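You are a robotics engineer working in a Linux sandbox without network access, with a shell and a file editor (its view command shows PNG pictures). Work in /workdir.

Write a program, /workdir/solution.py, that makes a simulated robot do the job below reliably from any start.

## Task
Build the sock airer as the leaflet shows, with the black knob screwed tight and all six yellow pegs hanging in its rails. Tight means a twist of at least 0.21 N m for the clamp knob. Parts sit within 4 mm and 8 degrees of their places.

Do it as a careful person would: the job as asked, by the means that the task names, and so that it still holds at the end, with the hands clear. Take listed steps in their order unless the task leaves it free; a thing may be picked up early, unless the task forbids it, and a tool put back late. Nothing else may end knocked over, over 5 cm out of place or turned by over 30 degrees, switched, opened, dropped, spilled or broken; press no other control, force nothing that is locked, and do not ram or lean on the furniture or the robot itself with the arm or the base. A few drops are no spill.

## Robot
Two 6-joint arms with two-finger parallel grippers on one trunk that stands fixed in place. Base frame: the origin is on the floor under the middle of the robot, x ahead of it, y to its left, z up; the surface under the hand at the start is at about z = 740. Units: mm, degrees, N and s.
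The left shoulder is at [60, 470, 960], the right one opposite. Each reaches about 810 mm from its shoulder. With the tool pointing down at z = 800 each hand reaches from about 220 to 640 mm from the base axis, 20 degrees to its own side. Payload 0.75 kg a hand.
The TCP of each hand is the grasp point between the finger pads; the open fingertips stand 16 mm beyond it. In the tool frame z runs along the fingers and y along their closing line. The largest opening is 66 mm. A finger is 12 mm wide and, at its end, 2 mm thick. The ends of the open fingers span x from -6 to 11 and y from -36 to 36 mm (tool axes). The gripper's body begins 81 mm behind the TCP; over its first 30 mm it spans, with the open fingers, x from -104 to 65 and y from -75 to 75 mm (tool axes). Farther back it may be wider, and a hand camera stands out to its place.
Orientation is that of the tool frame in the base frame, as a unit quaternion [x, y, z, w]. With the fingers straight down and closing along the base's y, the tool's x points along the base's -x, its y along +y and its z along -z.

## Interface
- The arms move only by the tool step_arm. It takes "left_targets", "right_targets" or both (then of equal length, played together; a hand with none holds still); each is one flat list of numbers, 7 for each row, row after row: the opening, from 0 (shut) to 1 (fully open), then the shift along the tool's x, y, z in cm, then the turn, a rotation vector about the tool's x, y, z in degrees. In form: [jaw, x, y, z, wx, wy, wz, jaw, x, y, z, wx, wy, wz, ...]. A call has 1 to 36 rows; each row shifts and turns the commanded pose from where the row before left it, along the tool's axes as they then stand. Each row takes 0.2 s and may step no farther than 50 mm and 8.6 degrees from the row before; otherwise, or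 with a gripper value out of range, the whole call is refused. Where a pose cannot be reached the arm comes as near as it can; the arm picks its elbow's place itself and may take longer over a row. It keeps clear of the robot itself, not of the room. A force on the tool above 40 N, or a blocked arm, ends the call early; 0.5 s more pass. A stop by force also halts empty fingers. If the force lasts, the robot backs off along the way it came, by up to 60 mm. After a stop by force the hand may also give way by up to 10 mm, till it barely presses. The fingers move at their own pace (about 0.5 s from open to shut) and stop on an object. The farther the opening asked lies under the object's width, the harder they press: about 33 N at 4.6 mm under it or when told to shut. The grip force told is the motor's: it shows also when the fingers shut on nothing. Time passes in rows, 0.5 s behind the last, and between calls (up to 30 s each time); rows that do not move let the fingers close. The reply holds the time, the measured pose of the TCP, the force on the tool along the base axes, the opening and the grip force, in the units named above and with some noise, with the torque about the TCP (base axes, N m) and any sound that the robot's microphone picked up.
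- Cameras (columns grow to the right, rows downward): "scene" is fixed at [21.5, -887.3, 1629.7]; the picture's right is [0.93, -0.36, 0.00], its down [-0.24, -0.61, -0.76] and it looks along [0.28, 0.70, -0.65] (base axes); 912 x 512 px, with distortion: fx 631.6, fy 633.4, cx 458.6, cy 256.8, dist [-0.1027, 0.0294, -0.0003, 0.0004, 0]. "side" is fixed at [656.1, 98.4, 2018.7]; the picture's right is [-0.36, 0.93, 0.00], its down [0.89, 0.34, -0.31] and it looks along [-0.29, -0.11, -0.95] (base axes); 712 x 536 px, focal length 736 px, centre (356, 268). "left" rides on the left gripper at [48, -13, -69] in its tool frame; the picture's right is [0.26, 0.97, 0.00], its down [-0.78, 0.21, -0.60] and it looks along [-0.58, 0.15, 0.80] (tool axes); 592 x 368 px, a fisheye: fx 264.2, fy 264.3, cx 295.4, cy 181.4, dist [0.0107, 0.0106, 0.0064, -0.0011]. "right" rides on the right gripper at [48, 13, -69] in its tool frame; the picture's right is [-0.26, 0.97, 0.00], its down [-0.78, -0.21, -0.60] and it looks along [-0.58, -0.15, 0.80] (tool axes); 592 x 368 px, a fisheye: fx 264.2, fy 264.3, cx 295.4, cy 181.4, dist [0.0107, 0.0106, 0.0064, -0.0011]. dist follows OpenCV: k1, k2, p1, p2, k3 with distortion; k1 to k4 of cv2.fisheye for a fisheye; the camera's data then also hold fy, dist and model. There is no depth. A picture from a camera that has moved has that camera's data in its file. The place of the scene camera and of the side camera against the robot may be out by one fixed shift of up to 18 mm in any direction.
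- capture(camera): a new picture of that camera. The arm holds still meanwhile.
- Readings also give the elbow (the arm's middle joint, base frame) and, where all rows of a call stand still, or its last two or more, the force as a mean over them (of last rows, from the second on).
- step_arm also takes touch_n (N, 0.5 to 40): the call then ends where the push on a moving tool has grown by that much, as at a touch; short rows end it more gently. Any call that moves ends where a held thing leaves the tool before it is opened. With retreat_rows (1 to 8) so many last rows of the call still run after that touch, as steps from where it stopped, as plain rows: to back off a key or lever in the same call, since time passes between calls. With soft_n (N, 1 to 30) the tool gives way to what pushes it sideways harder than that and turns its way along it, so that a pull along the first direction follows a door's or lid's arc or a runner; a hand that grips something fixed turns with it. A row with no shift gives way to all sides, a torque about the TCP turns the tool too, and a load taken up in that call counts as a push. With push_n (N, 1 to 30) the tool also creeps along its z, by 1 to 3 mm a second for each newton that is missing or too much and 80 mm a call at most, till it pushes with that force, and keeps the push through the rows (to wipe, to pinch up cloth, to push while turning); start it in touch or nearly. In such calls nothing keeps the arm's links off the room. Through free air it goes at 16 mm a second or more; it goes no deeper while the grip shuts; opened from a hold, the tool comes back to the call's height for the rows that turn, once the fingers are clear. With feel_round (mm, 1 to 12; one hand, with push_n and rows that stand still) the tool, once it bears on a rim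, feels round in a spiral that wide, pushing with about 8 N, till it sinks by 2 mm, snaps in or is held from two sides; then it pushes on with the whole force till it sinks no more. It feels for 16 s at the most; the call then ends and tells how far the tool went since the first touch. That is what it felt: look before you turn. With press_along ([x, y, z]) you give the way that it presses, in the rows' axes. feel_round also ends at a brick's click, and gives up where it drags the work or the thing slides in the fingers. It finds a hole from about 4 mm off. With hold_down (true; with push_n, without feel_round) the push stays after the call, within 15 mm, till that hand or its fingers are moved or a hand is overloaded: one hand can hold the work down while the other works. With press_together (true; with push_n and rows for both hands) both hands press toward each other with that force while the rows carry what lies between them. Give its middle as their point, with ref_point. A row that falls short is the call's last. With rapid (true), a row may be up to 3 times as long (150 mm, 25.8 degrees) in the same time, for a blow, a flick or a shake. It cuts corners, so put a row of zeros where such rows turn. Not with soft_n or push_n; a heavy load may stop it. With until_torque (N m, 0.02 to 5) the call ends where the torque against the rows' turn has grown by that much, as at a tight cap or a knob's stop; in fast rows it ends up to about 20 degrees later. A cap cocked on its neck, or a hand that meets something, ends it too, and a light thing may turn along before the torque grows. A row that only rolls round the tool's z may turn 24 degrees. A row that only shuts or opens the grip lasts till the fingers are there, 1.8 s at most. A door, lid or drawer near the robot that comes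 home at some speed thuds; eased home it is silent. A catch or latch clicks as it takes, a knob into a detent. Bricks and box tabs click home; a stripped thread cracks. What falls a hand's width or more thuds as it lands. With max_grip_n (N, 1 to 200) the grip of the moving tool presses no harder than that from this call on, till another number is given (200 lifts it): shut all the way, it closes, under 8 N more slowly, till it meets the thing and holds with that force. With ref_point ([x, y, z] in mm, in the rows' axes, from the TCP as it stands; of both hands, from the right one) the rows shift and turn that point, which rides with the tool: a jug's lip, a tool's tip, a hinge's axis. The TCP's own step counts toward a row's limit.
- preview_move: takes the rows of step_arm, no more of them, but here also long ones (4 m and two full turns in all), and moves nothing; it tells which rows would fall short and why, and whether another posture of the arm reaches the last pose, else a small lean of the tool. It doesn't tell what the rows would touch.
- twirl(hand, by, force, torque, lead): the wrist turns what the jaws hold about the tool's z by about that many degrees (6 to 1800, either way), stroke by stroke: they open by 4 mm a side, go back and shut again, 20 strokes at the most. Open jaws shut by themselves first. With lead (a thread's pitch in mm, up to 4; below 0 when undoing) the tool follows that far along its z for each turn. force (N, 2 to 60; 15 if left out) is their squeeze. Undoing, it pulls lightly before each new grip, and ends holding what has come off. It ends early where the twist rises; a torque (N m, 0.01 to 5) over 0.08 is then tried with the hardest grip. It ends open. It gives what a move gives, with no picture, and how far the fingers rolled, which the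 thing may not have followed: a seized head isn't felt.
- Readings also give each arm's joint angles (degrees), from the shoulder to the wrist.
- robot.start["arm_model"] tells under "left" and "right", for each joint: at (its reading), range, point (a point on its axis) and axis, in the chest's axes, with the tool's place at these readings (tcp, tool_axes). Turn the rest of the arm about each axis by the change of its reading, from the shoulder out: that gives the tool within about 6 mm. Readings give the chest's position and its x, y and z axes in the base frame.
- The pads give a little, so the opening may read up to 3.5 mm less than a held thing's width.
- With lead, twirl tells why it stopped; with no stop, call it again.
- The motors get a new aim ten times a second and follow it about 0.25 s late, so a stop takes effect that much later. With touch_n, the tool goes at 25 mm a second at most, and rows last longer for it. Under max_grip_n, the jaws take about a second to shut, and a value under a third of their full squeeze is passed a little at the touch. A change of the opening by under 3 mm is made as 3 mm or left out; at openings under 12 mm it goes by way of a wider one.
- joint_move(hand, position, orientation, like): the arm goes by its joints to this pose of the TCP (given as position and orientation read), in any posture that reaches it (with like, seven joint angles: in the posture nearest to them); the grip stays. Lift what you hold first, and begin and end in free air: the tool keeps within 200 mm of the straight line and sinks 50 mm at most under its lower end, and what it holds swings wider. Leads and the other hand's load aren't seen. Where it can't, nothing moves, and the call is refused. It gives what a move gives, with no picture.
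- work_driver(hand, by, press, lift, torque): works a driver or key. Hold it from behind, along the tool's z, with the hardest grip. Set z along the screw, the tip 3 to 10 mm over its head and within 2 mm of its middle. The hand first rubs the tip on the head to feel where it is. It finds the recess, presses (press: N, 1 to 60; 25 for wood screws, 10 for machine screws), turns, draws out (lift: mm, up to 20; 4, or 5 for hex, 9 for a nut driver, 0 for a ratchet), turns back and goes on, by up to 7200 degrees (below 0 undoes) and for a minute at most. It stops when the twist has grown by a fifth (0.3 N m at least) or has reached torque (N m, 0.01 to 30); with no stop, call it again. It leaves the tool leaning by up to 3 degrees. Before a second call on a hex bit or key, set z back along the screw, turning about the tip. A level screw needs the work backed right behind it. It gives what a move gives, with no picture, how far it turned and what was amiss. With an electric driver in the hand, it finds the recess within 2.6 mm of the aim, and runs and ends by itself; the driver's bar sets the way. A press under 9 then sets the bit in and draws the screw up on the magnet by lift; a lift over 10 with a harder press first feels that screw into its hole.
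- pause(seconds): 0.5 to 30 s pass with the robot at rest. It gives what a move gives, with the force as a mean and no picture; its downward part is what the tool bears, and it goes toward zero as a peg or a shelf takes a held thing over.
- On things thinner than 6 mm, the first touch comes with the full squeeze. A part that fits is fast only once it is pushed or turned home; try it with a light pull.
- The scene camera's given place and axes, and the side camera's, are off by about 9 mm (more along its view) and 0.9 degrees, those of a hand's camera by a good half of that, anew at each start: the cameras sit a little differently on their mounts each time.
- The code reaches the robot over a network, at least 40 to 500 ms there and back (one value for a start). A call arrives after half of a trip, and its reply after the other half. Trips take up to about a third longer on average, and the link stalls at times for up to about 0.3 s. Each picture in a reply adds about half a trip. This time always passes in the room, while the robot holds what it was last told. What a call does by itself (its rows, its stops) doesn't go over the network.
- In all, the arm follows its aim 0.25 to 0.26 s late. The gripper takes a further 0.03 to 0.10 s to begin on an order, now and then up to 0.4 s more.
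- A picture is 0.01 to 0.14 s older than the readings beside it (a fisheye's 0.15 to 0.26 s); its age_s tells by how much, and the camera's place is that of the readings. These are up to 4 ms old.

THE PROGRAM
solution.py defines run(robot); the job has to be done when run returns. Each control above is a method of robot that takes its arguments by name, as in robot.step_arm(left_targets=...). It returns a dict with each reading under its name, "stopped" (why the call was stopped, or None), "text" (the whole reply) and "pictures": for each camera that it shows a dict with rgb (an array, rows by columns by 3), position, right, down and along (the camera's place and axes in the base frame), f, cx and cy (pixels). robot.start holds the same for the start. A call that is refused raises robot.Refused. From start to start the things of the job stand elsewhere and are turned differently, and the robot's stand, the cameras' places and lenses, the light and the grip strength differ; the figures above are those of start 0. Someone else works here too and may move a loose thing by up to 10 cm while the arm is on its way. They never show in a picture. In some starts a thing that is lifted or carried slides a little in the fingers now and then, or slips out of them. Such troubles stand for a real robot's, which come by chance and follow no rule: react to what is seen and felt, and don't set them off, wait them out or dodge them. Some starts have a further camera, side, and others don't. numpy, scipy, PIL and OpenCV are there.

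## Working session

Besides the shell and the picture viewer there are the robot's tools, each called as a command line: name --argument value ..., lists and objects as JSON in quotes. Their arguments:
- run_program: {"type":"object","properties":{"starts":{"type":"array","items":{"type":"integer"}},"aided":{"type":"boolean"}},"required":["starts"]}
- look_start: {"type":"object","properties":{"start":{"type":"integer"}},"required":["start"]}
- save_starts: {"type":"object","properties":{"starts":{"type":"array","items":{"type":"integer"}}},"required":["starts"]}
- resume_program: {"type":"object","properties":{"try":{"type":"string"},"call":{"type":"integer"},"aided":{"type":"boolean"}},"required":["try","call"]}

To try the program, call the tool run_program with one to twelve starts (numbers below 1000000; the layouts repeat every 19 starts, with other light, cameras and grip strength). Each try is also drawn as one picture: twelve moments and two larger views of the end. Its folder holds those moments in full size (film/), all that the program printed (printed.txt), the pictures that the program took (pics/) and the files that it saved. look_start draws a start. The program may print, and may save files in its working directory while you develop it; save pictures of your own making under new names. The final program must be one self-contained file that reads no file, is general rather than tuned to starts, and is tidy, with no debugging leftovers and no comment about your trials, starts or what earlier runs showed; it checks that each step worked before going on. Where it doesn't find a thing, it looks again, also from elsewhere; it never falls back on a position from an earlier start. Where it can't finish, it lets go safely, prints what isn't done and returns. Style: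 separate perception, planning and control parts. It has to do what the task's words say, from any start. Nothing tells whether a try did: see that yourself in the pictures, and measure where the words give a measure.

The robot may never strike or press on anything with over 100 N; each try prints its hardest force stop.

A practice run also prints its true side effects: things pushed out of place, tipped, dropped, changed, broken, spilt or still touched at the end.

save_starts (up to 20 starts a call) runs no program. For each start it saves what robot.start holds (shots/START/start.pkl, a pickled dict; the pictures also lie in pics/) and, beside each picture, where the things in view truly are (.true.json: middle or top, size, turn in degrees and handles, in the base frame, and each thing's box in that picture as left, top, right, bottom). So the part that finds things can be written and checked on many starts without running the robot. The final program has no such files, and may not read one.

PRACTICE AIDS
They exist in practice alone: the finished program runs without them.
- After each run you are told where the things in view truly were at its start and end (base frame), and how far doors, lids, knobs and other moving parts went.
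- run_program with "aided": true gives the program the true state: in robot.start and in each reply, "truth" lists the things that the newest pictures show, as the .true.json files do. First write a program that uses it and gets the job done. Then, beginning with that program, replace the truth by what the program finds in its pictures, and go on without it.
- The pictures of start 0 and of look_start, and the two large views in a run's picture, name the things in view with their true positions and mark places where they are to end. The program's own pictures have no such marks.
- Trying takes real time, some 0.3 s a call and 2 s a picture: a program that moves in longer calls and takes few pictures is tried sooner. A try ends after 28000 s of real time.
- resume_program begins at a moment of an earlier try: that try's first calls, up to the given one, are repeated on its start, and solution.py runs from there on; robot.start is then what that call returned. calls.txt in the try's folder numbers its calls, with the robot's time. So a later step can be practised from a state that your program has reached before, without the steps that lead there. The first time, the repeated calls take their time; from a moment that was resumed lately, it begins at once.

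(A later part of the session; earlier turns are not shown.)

```bash
cd /workdir; cat src/i_seating.py
```

```text
# ======================================================================================
# Control: seating the parts and screwing the knob tight
# ======================================================================================

# How a part finds its hole: how much it leans, and how far inside the hole its lowest corner is aimed; the steps of
# edging it on (how far past the hole's corner, with how much twist); how far it sinks once it is in; the depths at
# which it is then set upright, and the twists tried at each. The knob has the hole itself, so it leans the other way.
Start = collections.namedtuple("Start", "lean inset steps sinking depths twists")
STARTS = {
    "post": Start(4.5, 3.0, [(-1.7, 0), (-0.4, 0), (0.9, 0), (2.2, 0), (3.4, 0),
                             (4, 1.5), (4.5, -1.5), (5, 3), (5.5, -3), (6, 0)], 3.6, (10, 16), (0, 2, -2)),
    "peg": Start(7.0, 2.0, [(1.25 * k - 0.75, 0) for k in range(8)], 3.6, (10, 16), (0,)),
    "knob": Start(-6.0, 1.8, [(0.7 * k - 1, 0) for k in range(9)], 1.7, (6.5,), (0, 5)),
}
TIGHT, FIRM = 0.25, 0.32


def watch_tower(arm, world, schedule=NARROW):
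    """A glance at the tower, which may tell nothing if the fingers and their load hide most of it."""
    view, in_sight, support = glance(arm, world, schedule)
    if in_sight > 120 and support < DOUBTFUL:
        raise Trouble("the airer is not where it was")
    return view


def watch_hole(arm, world, seat):
    """Corrects where the hand is by the edges round a hole alone."""
    view, mouth = arm.look(), seat.pose(ENTRY[seat.kind])[:3, 3]
    view.camera, view.tool = arm.drift @ view.camera, arm.drift @ view.tool
    height = carry(view.tool, arm.load.pose[None, :3, 3])[0, 2]
    watch_load(arm, view)
    holder, support = see_detail(view, seat.anchor, mouth, 34, world.things)
    if support > DOUBTFUL:
        sight = (view.camera[:3, 3] - mouth) / (view.camera[2, 3] - mouth[2])
        arm.drift = seat.anchor.pose @ inverse(holder) @ arm.drift
        arm.drift = shift(*sight * (height - (arm.tool() @ arm.load.pose)[2, 3])) @ arm.drift
    TRACE("hole", support, miss(arm, seat.pose(ENTRY[seat.kind])), view=view, things=[Thing(seat.anchor.kind, holder), Thing(arm.load.kind, view.tool @ arm.load.pose)])


def look_past_load(arm, world, seat):
    """Brings the held part near its seat, where it hides little of the tower, and looks; if need be from elsewhere."""
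    offsets = np.array(list(itertools.product((0, 22, -22, 45, -45), (0, 22, -22, 45, -45), (0, 20))))
    joints = arm.model.joints(shift(*offsets.T) @ hold_at(arm, seat.pose(ENTRY[seat.kind] + 18)))
    room = Body(arm.model, arm.opening, arm.load).clearance(world.obstacles(), joints)
    merits = np.full(len(joints), -np.inf)
    for k in np.nonzero((joint_margin(joints) > 1) & (room > 3))[0]:
        in_sight = tower_in_sight([arm.imagine(joints[k])], world.tower, world.things)
        merits[k] = np.log(np.sqrt(np.minimum(in_sight, 100)).sum() + 1) - length(offsets[k]) / 110
    for _ in range(3):
        k = merits.argmax()
        travel_to(arm, world, joints[k])
        TRACE("look past", offsets[k], merits[k])
        if glance(arm, world, WIDE)[2] > DOUBTFUL:
            return
        merits[length(offsets - offsets[k]) < 35] -= 1
    raise Trouble("the airer is not where it was")


def hover(arm, place, tolerance, look):
    """Brings the held part to `place(6)`, just over the point of first touch, and checks that by looks."""
    for is_looking in (True, True, False, False):
        unhindered(arm.approach(hold_at(arm, place(18)), hold_at(arm, place(6))))
        if is_looking:
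            look()
        TRACE("hover", miss(arm, place(6)))
        if length(miss(arm, place(6))[:2]) < tolerance:
            break


def aside(attempt):
    """A small shift of the aim, another one for each attempt after the second."""
    return shift(*turn("z", 137 * attempt)[:3, 0] * 1.2 * (attempt > 1))


def start_on_stud(arm, world, seat, attempt):
    """Lowers the part straight over the post's tip, and tells whether it went on."""
    entry = ENTRY[seat.kind]
    hover(arm, lambda height: seat.pose(entry + height) @ aside(attempt), 0.9, lambda: watch_tower(arm, world))
    for depth, least in ((7, 2), (13, 8)):
        arm.glide(hold_at(arm, seat.pose(entry - depth) @ aside(attempt)), pace=4, learn=False)
        watch_tower(arm, world, WIDE)
        TRACE("sunk", miss(arm, seat.pose(entry)), arm.force)
        if miss(arm, seat.pose(entry))[2] > -least:
            return False
    return True


def leaning(kind, corner):
    """The turn that makes one corner of an upright part's foot its lowest."""
    return from_twist(np.array([0, 0, 0, -corner[1], corner[0], 0]) * STARTS[kind].lean)


def ranked_corners(arm, world, mouth):
    """The corners of a hole, the best first to edge a part toward.

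    The wrist should not swing the part downward, and the airer has least play outward and clockwise.
    """
    outward = unit((mouth[:3, 3] - SHOULDERS[arm.side]) * [1, 1, 0])
    spoke = (mouth[:3, 3] - world.tower[0].pose[:3, 3]) * [1, 1, 0]

    def cost(corner):
        tool, way = hold_at(arm, mouth @ leaning(arm.load.kind, corner)), mouth[:3, :3] @ corner
        rise = way @ outward * (tool[:3, 2] @ outward)
        return (min(strain(arm.model, tool, 20), 30) + 6 * max(-rise, 0)
                + 3 * (way @ spoke < -20) + 3 * (np.cross(spoke, way)[2] > 20))

    return sorted((X + Y, X - Y, Y - X, -X - Y), key=cost)


def start_leaning(arm, world, seat, attempt):
    """Dips the leaning part's lowest corner into the hole, and edges it to the hole's corner. Tells if it sank in."""
    kind, start = seat.kind, STARTS[seat.kind]
    corner, inset = ranked_corners(arm, world, seat.pose(ENTRY[kind]))[attempt // 2 % 3], start.inset + attempt % 2
    hover(arm, lambda height: seat.pose(ENTRY[kind] + height + 1) @ shift(*-inset * corner) @ leaning(kind, corner),
          1.3, lambda: watch_hole(arm, world, seat) if kind == "peg" else watch_tower(arm, world))
    mouth, aim = seat.pose(ENTRY[kind]), arm.joints
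    swings, spin = arm.swings(arm.load.pose[:3, 3])
    first, steps, is_blocked, rim = miss(arm, mouth)[2], [(-inset, 0), *start.steps], False, 0.0
    for _ in range(20):
        offset, steps = miss(arm, mouth)[:3], steps[is_blocked:]
        if is_blocked and kind == "knob":  # It sinks too little to be judged by its height alone.
            rim = max(rim, offset[2] - 0.5)
        if offset[2] < rim - start.sinking - 0.6 or is_blocked and offset @ corner > 10 or not steps:
            break
        way = mouth[:3, :3] @ ((inset + steps[0][0]) * corner + (offset[2] - first - 2) * Z)
        is_blocked = not arm.tap(aim + way @ swings + steps[0][1] * spin, is_blocked)
        TRACE("tap", steps[0], miss(arm, mouth)[:3] * (corner + Z), miss(arm, mouth)[5], shoulder_torque(arm))
    return miss(arm, mouth)[2] < rim - start.sinking and set_upright(arm, world, seat)


def set_upright(arm, world, seat):
    """Stands a part up that leans in its hole, pushing it on, and tells whether it went deeper."""
    start, mouth = STARTS[seat.kind], seat.pose(ENTRY[seat.kind])
    arm.drift = mouth @ from_twist(miss(arm, mouth) * [-0.5, -0.5, 0, 0, 0, -1]) @ inverse(mouth) @ arm.drift
    for depth in start.depths:
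        for twist in start.twists:
            arm.glide(hold_at(arm, mouth @ shift(z=-depth) @ turn("z", twist)), pace=4, learn=False)
            if seat.kind == "knob":
                watch_tower(arm, world, WIDE)
            TRACE("upright", miss(arm, mouth), shoulder_torque(arm))
            if miss(arm, mouth)[2] < 4.5 - depth:
                break
        else:
            return False
    return True


def comes_free(arm, world, seat):
    """Lifts a part that seems not to have gone in. A knob caught by its thread brings the post along, and goes back."""
    low = arm.tool()
    arm.glide(shift(z=12 - miss(arm, seat.pose(ENTRY[seat.kind]))[2]) @ low, learn=False)
    if seat.kind != "knob":
        watch_tower(arm, world, WIDE)
        return True
    lifted = glance(arm, world, WIDE, (0, 0))[2]
    if lifted > SURE:
        return True
    arm.glide(low, pace=4, learn=False)
    return glance(arm, world, WIDE)[2] < lifted + 0.12


def insert(arm, world, seat):
    """Seats the held part, lets go of it, and makes sure that it is home."""
    look_past_load(arm, world, seat)
    for attempt in range(4 if seat.kind == "post" else 7):
        entered = (start_leaning if seat.kind in STARTS else start_on_stud)(arm, world, seat, attempt)
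        TRACE("RESULT", seat.kind, seat.index, attempt, entered, arm.side, arm.joints.round())
        if entered:
            break
        if not comes_free(arm, world, seat):
            set_upright(arm, world, seat)
            break
    else:
        raise Trouble(f"the {seat.kind} does not go in")
    if seat.kind != "knob":
        arm.glide(hold_at(arm, seat.pose(1 if seat.kind == "peg" else -2)), pace=4, learn=False)
        TRACE("lowered", miss(arm, seat.pose()), arm.force)
    part = let_go(arm, world)
    part.pose = seat.pose(6 * (seat.kind == "knob"))
    view = watch_tower(arm, world, WIDE)
    lift, support = see_lift([view], part, seat.pose(), ENTRY[seat.kind], world.things)
    TRACE("SEATED", seat.kind, lift, support, view=view, things=[part])
    if support < DOUBTFUL:
        raise Trouble(f"the {seat.kind} is not in its seat")
    if not is_home(seat.kind, lift):
        raise Trouble(f"the {seat.kind} is stuck above its seat")
    world.add(part, seat)


def over_knob(arm, world, height):
    """The upright pose of the tool that has the pads at a height over the disc, with the hand turned far back."""
    centre = carry(world.tower[POST].pose @ within_holder(KNOB), Z[None] * (height + PAD[2]))[0]
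    tool = shift(*centre) @ POINTING_DOWN
    return tool @ turn("z", -140 - arm.model.joints(tool)[5])


def fresh_grip(arm, angle):
    arm.set_opening(44)
    arm.roll(angle, 23)
    arm.set_opening(0)
    if abs(arm.opening - GRIPS["knob"][2]) > 3.6:
        raise Trouble("the fingers missed the knob")


def tighten(arm, idle):
    """Turns the knob on slowly, with new grips in case one slips. Returns the greatest twist beyond a free turn's."""
    twist = 0.0
    for angle in (-60, -38, -16):
        fresh_grip(arm, angle)
        for _ in range(4):
            arm.roll(arm.command[5] + 3, 1)
            twist = max(twist, abs(arm.torque[2]) - idle)
            TRACE("tighten", arm.joints[5], arm.torque[2], idle, arm.opening)
            if twist > FIRM:
                return twist
    return twist


def screw_knob(arm, world):
    """Runs the knob down its thread stroke by stroke, tightens it, and makes sure that it lies on the disc."""
    arm.jaw = 1.0
    travel_to(arm, world, arm.model.joints(over_knob(arm, world, 50)))
    for height in (40, 15, 15):
        watch_tower(arm, world, WIDE)
        unhindered(arm.approach(over_knob(arm, world, height + 15), over_knob(arm, world, height)))
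    TRACE("over knob", to_twist(inverse(over_knob(arm, world, 15)) @ arm.tool()))
    arm.relax()
    idle, twist = [], 0.0
    for _ in range(14):
        fresh_grip(arm, -150)
        stopped = arm.roll(150, 12, until_torque=0.15)
        TRACE("stroke", stopped, arm.opening, arm.joints[5], arm.torque, to_twist(inverse(over_knob(arm, world, 15)) @ arm.tool())[:3])
        if stopped:
            twist = tighten(arm, np.median(idle or [0.05]))
        else:
            idle.append(abs(arm.torque[2]))
        if twist > TIGHT:
            break
    withdraw(arm, 44)
    knob, seat = world.tower[KNOB], world.seats(KNOB)[0]
    view = watch_tower(arm, world, WIDE)
    others = world.obstacles().without(knob).things
    lift, _ = see_lift([view], Thing("knob", knob.pose), seat.pose(), ENTRY["knob"], others)
    TRACE("KNOB", twist, lift, _)
    if twist <= TIGHT or lift > KNOB_HOME:
        raise Trouble("the knob is not screwed home")
```

```bash
cd /workdir; cat src/j_job.py src/h_skills.py
```

```text
# ======================================================================================
# The job
# ======================================================================================

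# Joint angles of the left arm and openings with which its camera sees the whole table; the right arm mirrors them.
SURVEY = [([-60, 0, 100, 5, 76, -53], 33), ([-56, 28, 62, 20, 75, -100], 66), ([-37, 41, 39, -14, 86, -135], 66),
          ([-29, 36, 45, 0, 86, -2], 12), ([-32, 35, 48, 11, 86, 134], 33), ([-11, 35, 46, 2, 99, 67], 66),
          ([15, 7, 90, -13, 90, 116], 50), ([-20, -21, 122, 11, 88, 51], 66)]
MOST_TROUBLES, MOST_REPEATS, MOST_RETHINKS, MOST_STEPS = 14, 5, 8, 160


class Job:
    """Decides what to do next from what is known, and does it."""

    def __init__(self, robot):
        self.arms = {side: Arm(robot, side) for side in SIDES}
        self.models = {side: arm.model for side, arm in self.arms.items()}
        self.world, self.is_known = None, False
        self.seatings, self.relays = {}, collections.Counter()
        # The last three come of pictures that show too little to compute with.
        self.setbacks = (Trouble, robot.Refused, ValueError, LookupError, cv2.error)

    def go(self, arm, joints):
        """Moves an empty hand; before anything is known of the table, it stays high over it."""
        if self.world:
            travel_to(arm, self.world, joints)
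        else:
            unhindered(arm.follow([joints], learn=False))

    def sweep(self):
        """Pictures of the whole table from both hands."""
        views = []
        self.go(self.arms["right"], mirrored(PARKED, "right"))
        for side, arm in self.arms.items():
            for joints, opening in SURVEY[::1 if side == "left" else -1]:
                joints = mirrored(joints, side)
                if not self.world or Body(arm.model, opening).clearance(self.world.obstacles(), joints) > 12:
                    arm.jaw = opening / 66
                    self.go(arm, joints)
                    views.append(arm.look())
            self.go(arm, mirrored(PARKED, side))
        return views

    def close_ups(self, points):
        """Pictures of places on the table from several sides."""
        views = []
        for point in points:
            for side, joints in places_to_look_from(self.models, point, self.world.obstacles()):
                arm = self.arm_for(side)
                arm.jaw = 1.0
                travel_to(arm, self.world, joints)
                views.append(arm.look())
        return views

    def take_stock(self):
        """Finds out where everything is. What is not found is looked for again from close by."""
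        views = self.sweep()
        if self.world is None:
            calibrate(views)
            self.world = World([], None)
        world = self.world
        survey(views, world)
        if world.missing(KIT):
            points = sorted(world.ground.strangers(), key=lambda point: abs(point[1]))[:len(world.missing(KIT)) + 1]
            survey(views + self.close_ups(points + [part.middle() for part in stack_of(world.tower)[-1:]]), world)
        self.seatings.clear()

    def arm_for(self, side):
        """One arm, once the other is out of the way."""
        for other, arm in self.arms.items():
            if other != side:
                park(arm, self.world)
        return self.arms[side]

    def relay(self, move):
        arm = self.arm_for(move.side)
        pick(arm, self.world, move.thing, move.grasp)
        put_down(arm, self.world, move.goal)

    def slide(self, move):
        slide_base(self.arm_for(move.side), self.world, move.thing, move.grasp, move.goal)

    def seat(self, move):
        arm = self.arm_for(move.side)
        pick(arm, self.world, move.thing, move.grasp)
        insert(arm, self.world, move.goal)

    def seating(self, index):
        """The cost of seating a part once its turn has come, for each arm and grasp."""
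        if index not in self.seatings:
            costs = seating_costs(self.models, self.world.seats(index), self.world.foreseen(index))
            self.seatings[index] = costs.min(0)
        return self.seatings[index]

    def relay_for(self, thing, index):
        """The best move of a loose part to a place where it hinders nothing and is handy when its turn comes."""
        world = self.world
        way = [] if world.tower else way_of_base(world.loose("base")[0].pose, world.site)[::2]
        later = world.overhead(index).plus(*world.loose(), *[Thing("base", pose) for pose in way])
        move = best_relay(self.models, thing, self.seating(index), world.obstacles(), later)
        TRACE("relay for", thing.kind, index, thing.middle()[:2], move.cost, move.side, move.goal[:2, 3] if move.side else None)
        return move

    def pairs(self, kind):
        """For the loose parts of a kind: the cost of seating each without a relay, the part, and its number."""
        world, indices = self.world, self.world.open_places(kind)
        seatings = [self.seating(index) for index in indices]
        pairs = pair_up(self.models, world.loose(kind), seatings, world.overhead(indices[0]))
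        return [(cost, thing, indices[k]) for cost, thing, k in pairs]

    def set_aside(self, thing, depth=0):
        move = self.relay_for(thing, next(index for _, other, index in self.pairs(thing.kind) if other is thing))
        if np.isfinite(move.cost):
            self.relay(move)
        else:
            self.free(thing, lambda obstacles: taking_costs(self.models, thing, obstacles).min(), depth)

    def free(self, thing, cost_among, depth=0):
        """Makes a thing possible to handle: by moving what hinders, a skewed grip, less spare room, or a push."""
        world, obstacles = self.world, self.world.obstacles()
        near = sorted((other for other in world.loose() if other is not thing and other.kind != "base"),
                      key=lambda other: other.distance(thing.middle()[None])[0])[:4]
        TRACE("free", thing.kind, [t.kind for t in near], depth, world.daring, thing.skew)
        if np.isfinite(cost_among(obstacles.without(*near))):
            if depth <= 2 and np.isinf(cost_among(obstacles)):
                return self.set_aside(min(near, key=lambda other: cost_among(obstacles.without(other))), depth + 1)
        elif not thing.skew and thing.kind != "base":
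            for skew in (15, -15, 25, -25):
                thing.skew = skew
                if np.isfinite(cost_among(obstacles.without(*near))):
                    raise Rethink(f"the {thing.kind} cannot be gripped squarely")
            thing.skew = 0
        if world.daring < 9:
            world.daring += 3
            raise Rethink("there is little room")
        world.daring = thing.skew = 0
        push = best_shove(self.models, thing, world.obstacles()) if thing.kind != "base" else None
        TRACE("shove", push and (push[0], push[1][:3, 3], push[2][:3, 3]))
        if push:
            shove(self.arm_for(push[0]), world, *push[1:])
        raise Trouble(f"the {thing.kind} could not be gripped where it lay")

    def choose_site(self):
        world, base = self.world, self.world.loose("base")[0]
        loose = [thing for thing in world.loose() if thing is not base]
        fixed = world.obstacles().without(*world.loose())
        for site in rank_sites(self.models, base, loose, fixed)[:60:3]:
            if np.isfinite(best_slide(self.models, base, site, fixed).cost):
                return site
        raise Trouble("no room to build")

    def place_base(self):
        """One step toward having the base where both arms can work on it."""
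        world, base = self.world, self.world.loose("base")[0]
        if world.site is None:
            world.site = self.choose_site()
            TRACE("site", base.pose[:2, 3], world.site[:2, 3], heading(world.site[:3, 0]))
        ways = base.pose @ symmetries("base")
        distances, angles = gap(world.site, ways)
        if max(distances[0], angles.min()) < 12 + 4 * max(self.relays[0] - 1, 0):
            base.pose = ways[angles.argmin()]
            world.tower[0] = base
            self.seatings.clear()
            return
        way = way_of_base(base.pose, world.site)[:, :2, 3]
        blockers = [thing for thing in world.loose() if thing is not base and lies_in_way(thing, way)]
        if blockers:
            easiest = min(blockers, key=lambda thing: taking_costs(self.models, thing, world.obstacles()).min())
            return self.set_aside(easiest)
        move = best_slide(self.models, base, world.site, world.obstacles())
        TRACE("slide", move.cost, move.side)
        if np.isfinite(move.cost):
            self.relays[0] += 1
            self.slide(move)
        else:
            self.free(base, lambda obstacles: best_slide(self.models, base, world.site, obstacles).cost)

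    def lay_out(self):
        """Moves a small part that would be hard to get at, or to hand over, once the rails are up."""
        pairs = [pair for kind in ("peg", "knob", "disc") if self.world.loose(kind) for pair in self.pairs(kind)]
        for cost, thing, index in sorted(pairs, key=lambda pair: -pair[0]):
            if cost > self.seating(index).min() + 3 * RELAY_COST and self.relays[index] < (3 if cost < DEAD_END else 6):
                move = self.relay_for(thing, index)
                if move.cost < min(cost, DEAD_END):
                    self.relays[index] += 1
                    self.relay(move)
                    return True
        return False

    def add_part(self, kind):
        """One step toward having the next part of a kind in its seat."""
        world, models = self.world, self.models
        if KIT.index(kind) <= KIT.index("red rail") and self.lay_out():
            return
        obstacles, moves = world.obstacles(), []
        for _, thing, index in self.pairs(kind):
            seats = world.seats(index)
            costs = seating_costs(models, seats, obstacles.without(thing)) + taking_costs(models, thing, obstacles)
            moves.append((cheapest(costs, thing, seats), index))
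        move, index = min(moves, key=lambda entry: entry[0].cost)
        TRACE("direct", kind, index, move.thing.middle()[:2], move.cost, move.side)
        if move.cost > self.seating(index).min() + 2 * RELAY_COST:
            relays = [(self.relay_for(other.thing, k), k) for other, k in moves if other is move or np.isinf(move.cost)]
            relay, k = min(relays, key=lambda entry: entry[0].cost)
            if relay.cost + 2 * self.relays[k] < move.cost and self.relays[k] < 8:
                self.relays[k] += 1
                return self.relay(relay)
        if np.isfinite(move.cost):
            self.seat(move)
        else:
            self.free(move.thing, lambda others: taking_costs(models, move.thing, others).min())

    def screw(self):
        costs = {side: strain(arm.model, over_knob(arm, self.world, 15), 30) for side, arm in self.arms.items()}
        screw_knob(self.arm_for(min(costs, key=costs.get)), self.world)
        self.world.is_tight = True

    def undone(self):
        """The steps of the leaflet that are still to do."""
        world = self.world or World([], None)
        steps = [KIT[index] for index in world.open_places()]
        if not world.is_tight:
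            steps.insert(len([step for step in steps if step != "peg"]), "tightening")
        return steps

    def step(self):
        step = self.undone()[0]
        if step == "tightening":
            self.screw()
        elif not self.world.loose(step):
            raise Trouble(f"the {step} is not to be seen")
        elif step == "base":
            self.place_base()
        else:
            self.add_part(step)

    def clear_hands(self):
        """Gets both hands empty and clear; one that fails three times to put its load down just opens."""
        for arm in self.arms.values() if self.world else ():
            for action in (empty_hand, empty_hand, empty_hand, drop_load, park):
                try:
                    action(arm, self.world)
                except self.setbacks as trouble:
                    TRACE("TROUBLE clearing", str(trouble))
                    print("Trouble:", trouble)

    def advance(self):
        """Does the next step, planning it anew as often as a close look shows things to be other than thought."""
        for _ in range(MOST_RETHINKS):
            try:
                self.step()
                self.world.daring = 0
                return
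            except Rethink as news:
                TRACE("RETHINK", str(news))
                print("Planning anew:", news)
        raise Trouble("the plan keeps changing")

    def build(self):
        """Does step after step. After any trouble, and at the end, it frees the hands and looks over the table."""
        troubles = []
        for _ in range(MOST_STEPS):
            CHECK(self)
            try:
                if not self.is_known:
                    self.clear_hands()
                    self.take_stock()
                    self.is_known = True
                elif self.undone():
                    self.advance()
                    self.is_known = bool(self.undone())
                else:
                    break
            except self.setbacks as trouble:
                print("Trouble:", trouble)
                TRACE("TROUBLE", str(trouble), type(trouble).__name__, [f.name for f in _tb.extract_tb(trouble.__traceback__)][2:])
                troubles.append((str(trouble), self.undone()))
                self.is_known = False
                if len(troubles) > MOST_TROUBLES or troubles.count(troubles[-1]) > MOST_REPEATS:
                    break


def run(robot):
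    job = Job(robot)
    job.build()
    job.clear_hands()
    print("Not done: " + ", ".join(job.undone()) if job.undone() else "The airer is built.")


# ======================================================================================
# Control: taking things and putting them down
# ======================================================================================

PARKED = np.array([5.0, -25.0, 110.0, 0.0, 90.0, 0.0])
PEG_WIDTH_DIVIDE = 18.05  # The opening reads less than this on the narrow side of a peg's head, more on the wide one.


def mirrored(joints, side):
    """Joint angles given for the left arm, for either arm."""
    return np.array(joints, float) * (MIRROR if side == "right" else 1)


def unhindered(stopped):
    if stopped:
        raise Trouble("the arm was stopped on its way")


def travel_to(arm, world, joints):
    arm.drift = np.eye(4)
    if joint_margin(joints) < -3:
        raise Trouble("a pose is out of reach")
    body = Body(arm.model, max(arm.opening, 66 * arm.jaw), arm.load)
    path = plan_path(body, world.obstacles(), arm.joints, joints)
    if path is None:
        raise Trouble("there is no clear path")
    unhindered(arm.follow(path[1:], 22 if arm.load else 36, learn=False))
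    if np.abs(arm.joints - joints).max() > 1.5:  # The robot has shifted the commanded pose of its own accord.
        arm.take_over(arm.command)


def park(arm, world):
    if travel(arm.joints, mirrored(PARKED, arm.side)) > 60:
        travel_to(arm, world, mirrored(PARKED, arm.side))


def close_in(arm, goal, tolerance):
    for _ in range(3):
        unhindered(arm.glide(goal))
        if gap(arm.tool(), goal)[0] < tolerance or arm.force[2] > 14:
            break


def look_at(arm, world, thing):
    """Corrects what is known of a loose thing by a close look."""
    view, before = arm.look(), thing.pose
    support = see_loose(view, thing, world.things)
    TRACE("look at", thing.kind, support, to_twist(inverse(before) @ thing.pose), view=view, things=world.things)
    if support < DOUBTFUL:
        thing.pose = before
        raise Trouble(f"the {thing.kind} is not where it was")


def watch_load(arm, view):
    if arm.load and see_held(view, arm.load) < DOUBTFUL - 0.1:
        TRACE("lost", view=view, things=[Thing(arm.load.kind, view.tool @ arm.load.pose)])
        raise Trouble(f"the {arm.load.kind} is not to be seen in the fingers")


def glance(arm, world, schedule, reach=(12, 24)):
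    """Takes a picture, and corrects by it the held part, the tower, and where the hand is.

    Returns the view, how much of the tower should be in sight, and the support for it.
    """
    view = arm.look()
    watch_load(arm, view)
    in_sight = tower_in_sight([view], world.tower, world.things).sum()
    support = see_tower([view], world.tower, world.things, schedule, reach) if in_sight > 15 else 0.0
    if support > DOUBTFUL:
        arm.drift = view.tool @ inverse(arm.model.tool(view.joints))
    TRACE("watch", in_sight, support, to_twist(inverse(arm.model.tool(view.joints)) @ view.tool)[:3], np.array([heading(t.pose[:3, 0]) for t in stack_of(world.tower)][:5]), view=view, things=list(world.tower.values()) + ([Thing(arm.load.kind, view.tool @ arm.load.pose)] if arm.load else []))
    return view, in_sight, support


def grip(arm, world, thing, grasp):
    """Closes the fingers on a thing, after a close look at it."""
    planned = thing.pose_in_grip() @ grasp.pose
    arm.jaw = grasp.opening / 66
    travel_to(arm, world, arm.model.joints(planned @ shift(z=-BACK_OFF)))
    unhindered(arm.glide(planned @ shift(z=15 - BACK_OFF)))
    look_at(arm, world, thing)
    tool = thing.pose_in_grip() @ grasp.pose
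    distance, angle = gap(planned, tool)
    if distance > 8 or angle > 12:
        raise Rethink(f"the {thing.kind} lies differently")
    close_in(arm, tool @ shift(z=-8), 2)
    unhindered(arm.glide(tool))
    offset = to_twist(inverse(arm.tool()) @ tool)
    arm.set_opening(0)
    TRACE("gripped", thing.kind, arm.opening, grasp.width, offset)
    if not -3.6 < arm.opening - grasp.width < 2:
        withdraw(arm, grasp.opening)
        raise Trouble(f"the fingers missed the {thing.kind}")
    if thing.kind == "peg" and (arm.opening > PEG_WIDTH_DIVIDE) != (grasp.width > 19):
        withdraw(arm, grasp.opening)
        thing.pose = thing.pose @ turn("z", 90)
        raise Rethink("the peg lies the other way round")
    world.things.remove(thing)
    arm.origin = thing.pose
    arm.load, arm.grasp = Thing(thing.kind, from_twist(offset * [1, 0, 1, 0, 1, 0]) @ inverse(grasp.pose)), grasp


def pick(arm, world, thing, grasp):
    grip(arm, world, thing, grasp)
    unhindered(arm.glide(shift(z=rise_of(thing)) @ arm.tool(), learn=False))


def withdraw(arm, opening):
    arm.set_opening(opening)
    arm.glide(arm.tool() @ shift(z=-BACK_OFF), pace=12, learn=False)


def let_go(arm, world):
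    arm.relax()
    thing, arm.load = Thing(arm.load.kind, arm.tool() @ arm.load.pose), None
    world.things.append(thing)
    withdraw(arm, arm.grasp.opening)
    return thing


def hold_at(arm, pose):
    """The pose of the tool that has the held thing at a pose."""
    return pose @ inverse(arm.load.pose)


def miss(arm, pose):
    """The twist from a pose to that of the held thing."""
    return to_twist(inverse(pose) @ arm.tool() @ arm.load.pose)


def put_down(arm, world, goal):
    travel_to(arm, world, arm.model.joints(hold_at(arm, shift(z=rise_of(Thing(arm.load.kind, goal))) @ goal)))
    view = arm.look()
    see_held(view, arm.load)
    TRACE("over place", view=view, things=[Thing(arm.load.kind, view.tool @ arm.load.pose)])
    close_in(arm, hold_at(arm, shift(z=8) @ goal), 2)
    arm.glide(hold_at(arm, shift(z=-1.5) @ goal), pace=4, learn=False)
    TRACE("down", miss(arm, goal))
    if miss(arm, goal)[2] > 7:
        raise Trouble(f"something lies under the {arm.load.kind}")
    thing = let_go(arm, world)
    thing.pose = shift(*(thing.middle() - carry(goal, thing.shape.middle[None])[0])[:2]) @ goal
    look_at(arm, world, thing)


def slide_base(arm, world, base, grasp, goal):
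    """Drags the base over the table, taking some of its weight."""
    grip(arm, world, base, grasp)
    way = way_of_base(base.pose, goal)
    ahead = shift(*4 * unit(goal[:3, 3] - base.pose[:3, 3]))
    arm.glide(*hold_at(arm, shift(z=16) @ np.array([*way, ahead @ goal])), pace=4, learn=False)
    TRACE("slid", miss(arm, goal), arm.force)
    base = let_go(arm, world)
    base.pose = felt = shift(*base.pose[:2, 3], TABLE_Z) @ turn("z", heading(base.pose[:3, 0]))
    look_at(arm, world, base)
    turned = to_twist(inverse(felt) @ base.pose)[5]
    base.pose = base.pose @ turn("z", -np.clip(0.7 * turned, -2, 2))


def shove(arm, world, start, end):
    """Pushes the shut fingers from one pose to another."""
    arm.jaw = 0.0
    travel_to(arm, world, arm.model.joints(start @ shift(z=-BACK_OFF)))
    close_in(arm, start @ shift(z=-8), 2)
    arm.glide(start, end, pace=5, learn=False)
    withdraw(arm, 0)


def may_be_lifted(arm, world):
    """The base is too heavy for that, and a knob on its thread would bring the post along."""
    held = Thing(arm.load.kind, arm.tool() @ arm.load.pose)
    is_on_post = POST in world.tower and world.tower[POST].distance(held.middle()[None])[0] < 10.5
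    return held.kind != "base" and not (held.kind == "knob" and is_on_post)


def put_aside(arm, world):
    """Puts down the load on some free place other than the one under it, after a look at the load and at the airer."""
    held = Thing(arm.load.kind, arm.tool() @ arm.load.pose)
    if Body(arm.model, arm.opening, arm.load).clearance(world.obstacles(), arm.joints) < 10:
        arm.glide(shift(z=rise_of(held)) @ arm.tool(), learn=False)
    view = arm.look()
    see_held(view, arm.load, 63 * (arm.grasp.width < grasps_of(held.kind)[3].min()))
    if len(world.tower) == 1 and tower_in_sight([view], world.tower, world.things).sum() > 60:
        see_tower([view], world.tower, world.things, WIDE, (110, 0))
    held.pose = shift(z=TABLE_Z - held.lowest()) @ held.pose
    place = place_for_load(arm.model, arm.load, arm.grasp.opening, world.obstacles().plus(held))
    put_down(arm, world, arm.origin if place is None else place)


def empty_hand(arm, world):
    """Puts down whatever the hand holds, and gets the hand clear of the things."""
    if arm.load and may_be_lifted(arm, world):
        put_aside(arm, world)
    elif arm.load:
        let_go(arm, world)
    elif Body(arm.model, arm.opening).clearance(world.obstacles(), arm.joints) < 5:
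        withdraw(arm, min(arm.opening + 13, 66) if arm.jaw == 0 else arm.opening)


def drop_load(arm, world):
    if arm.load:
        let_go(arm, world)
```

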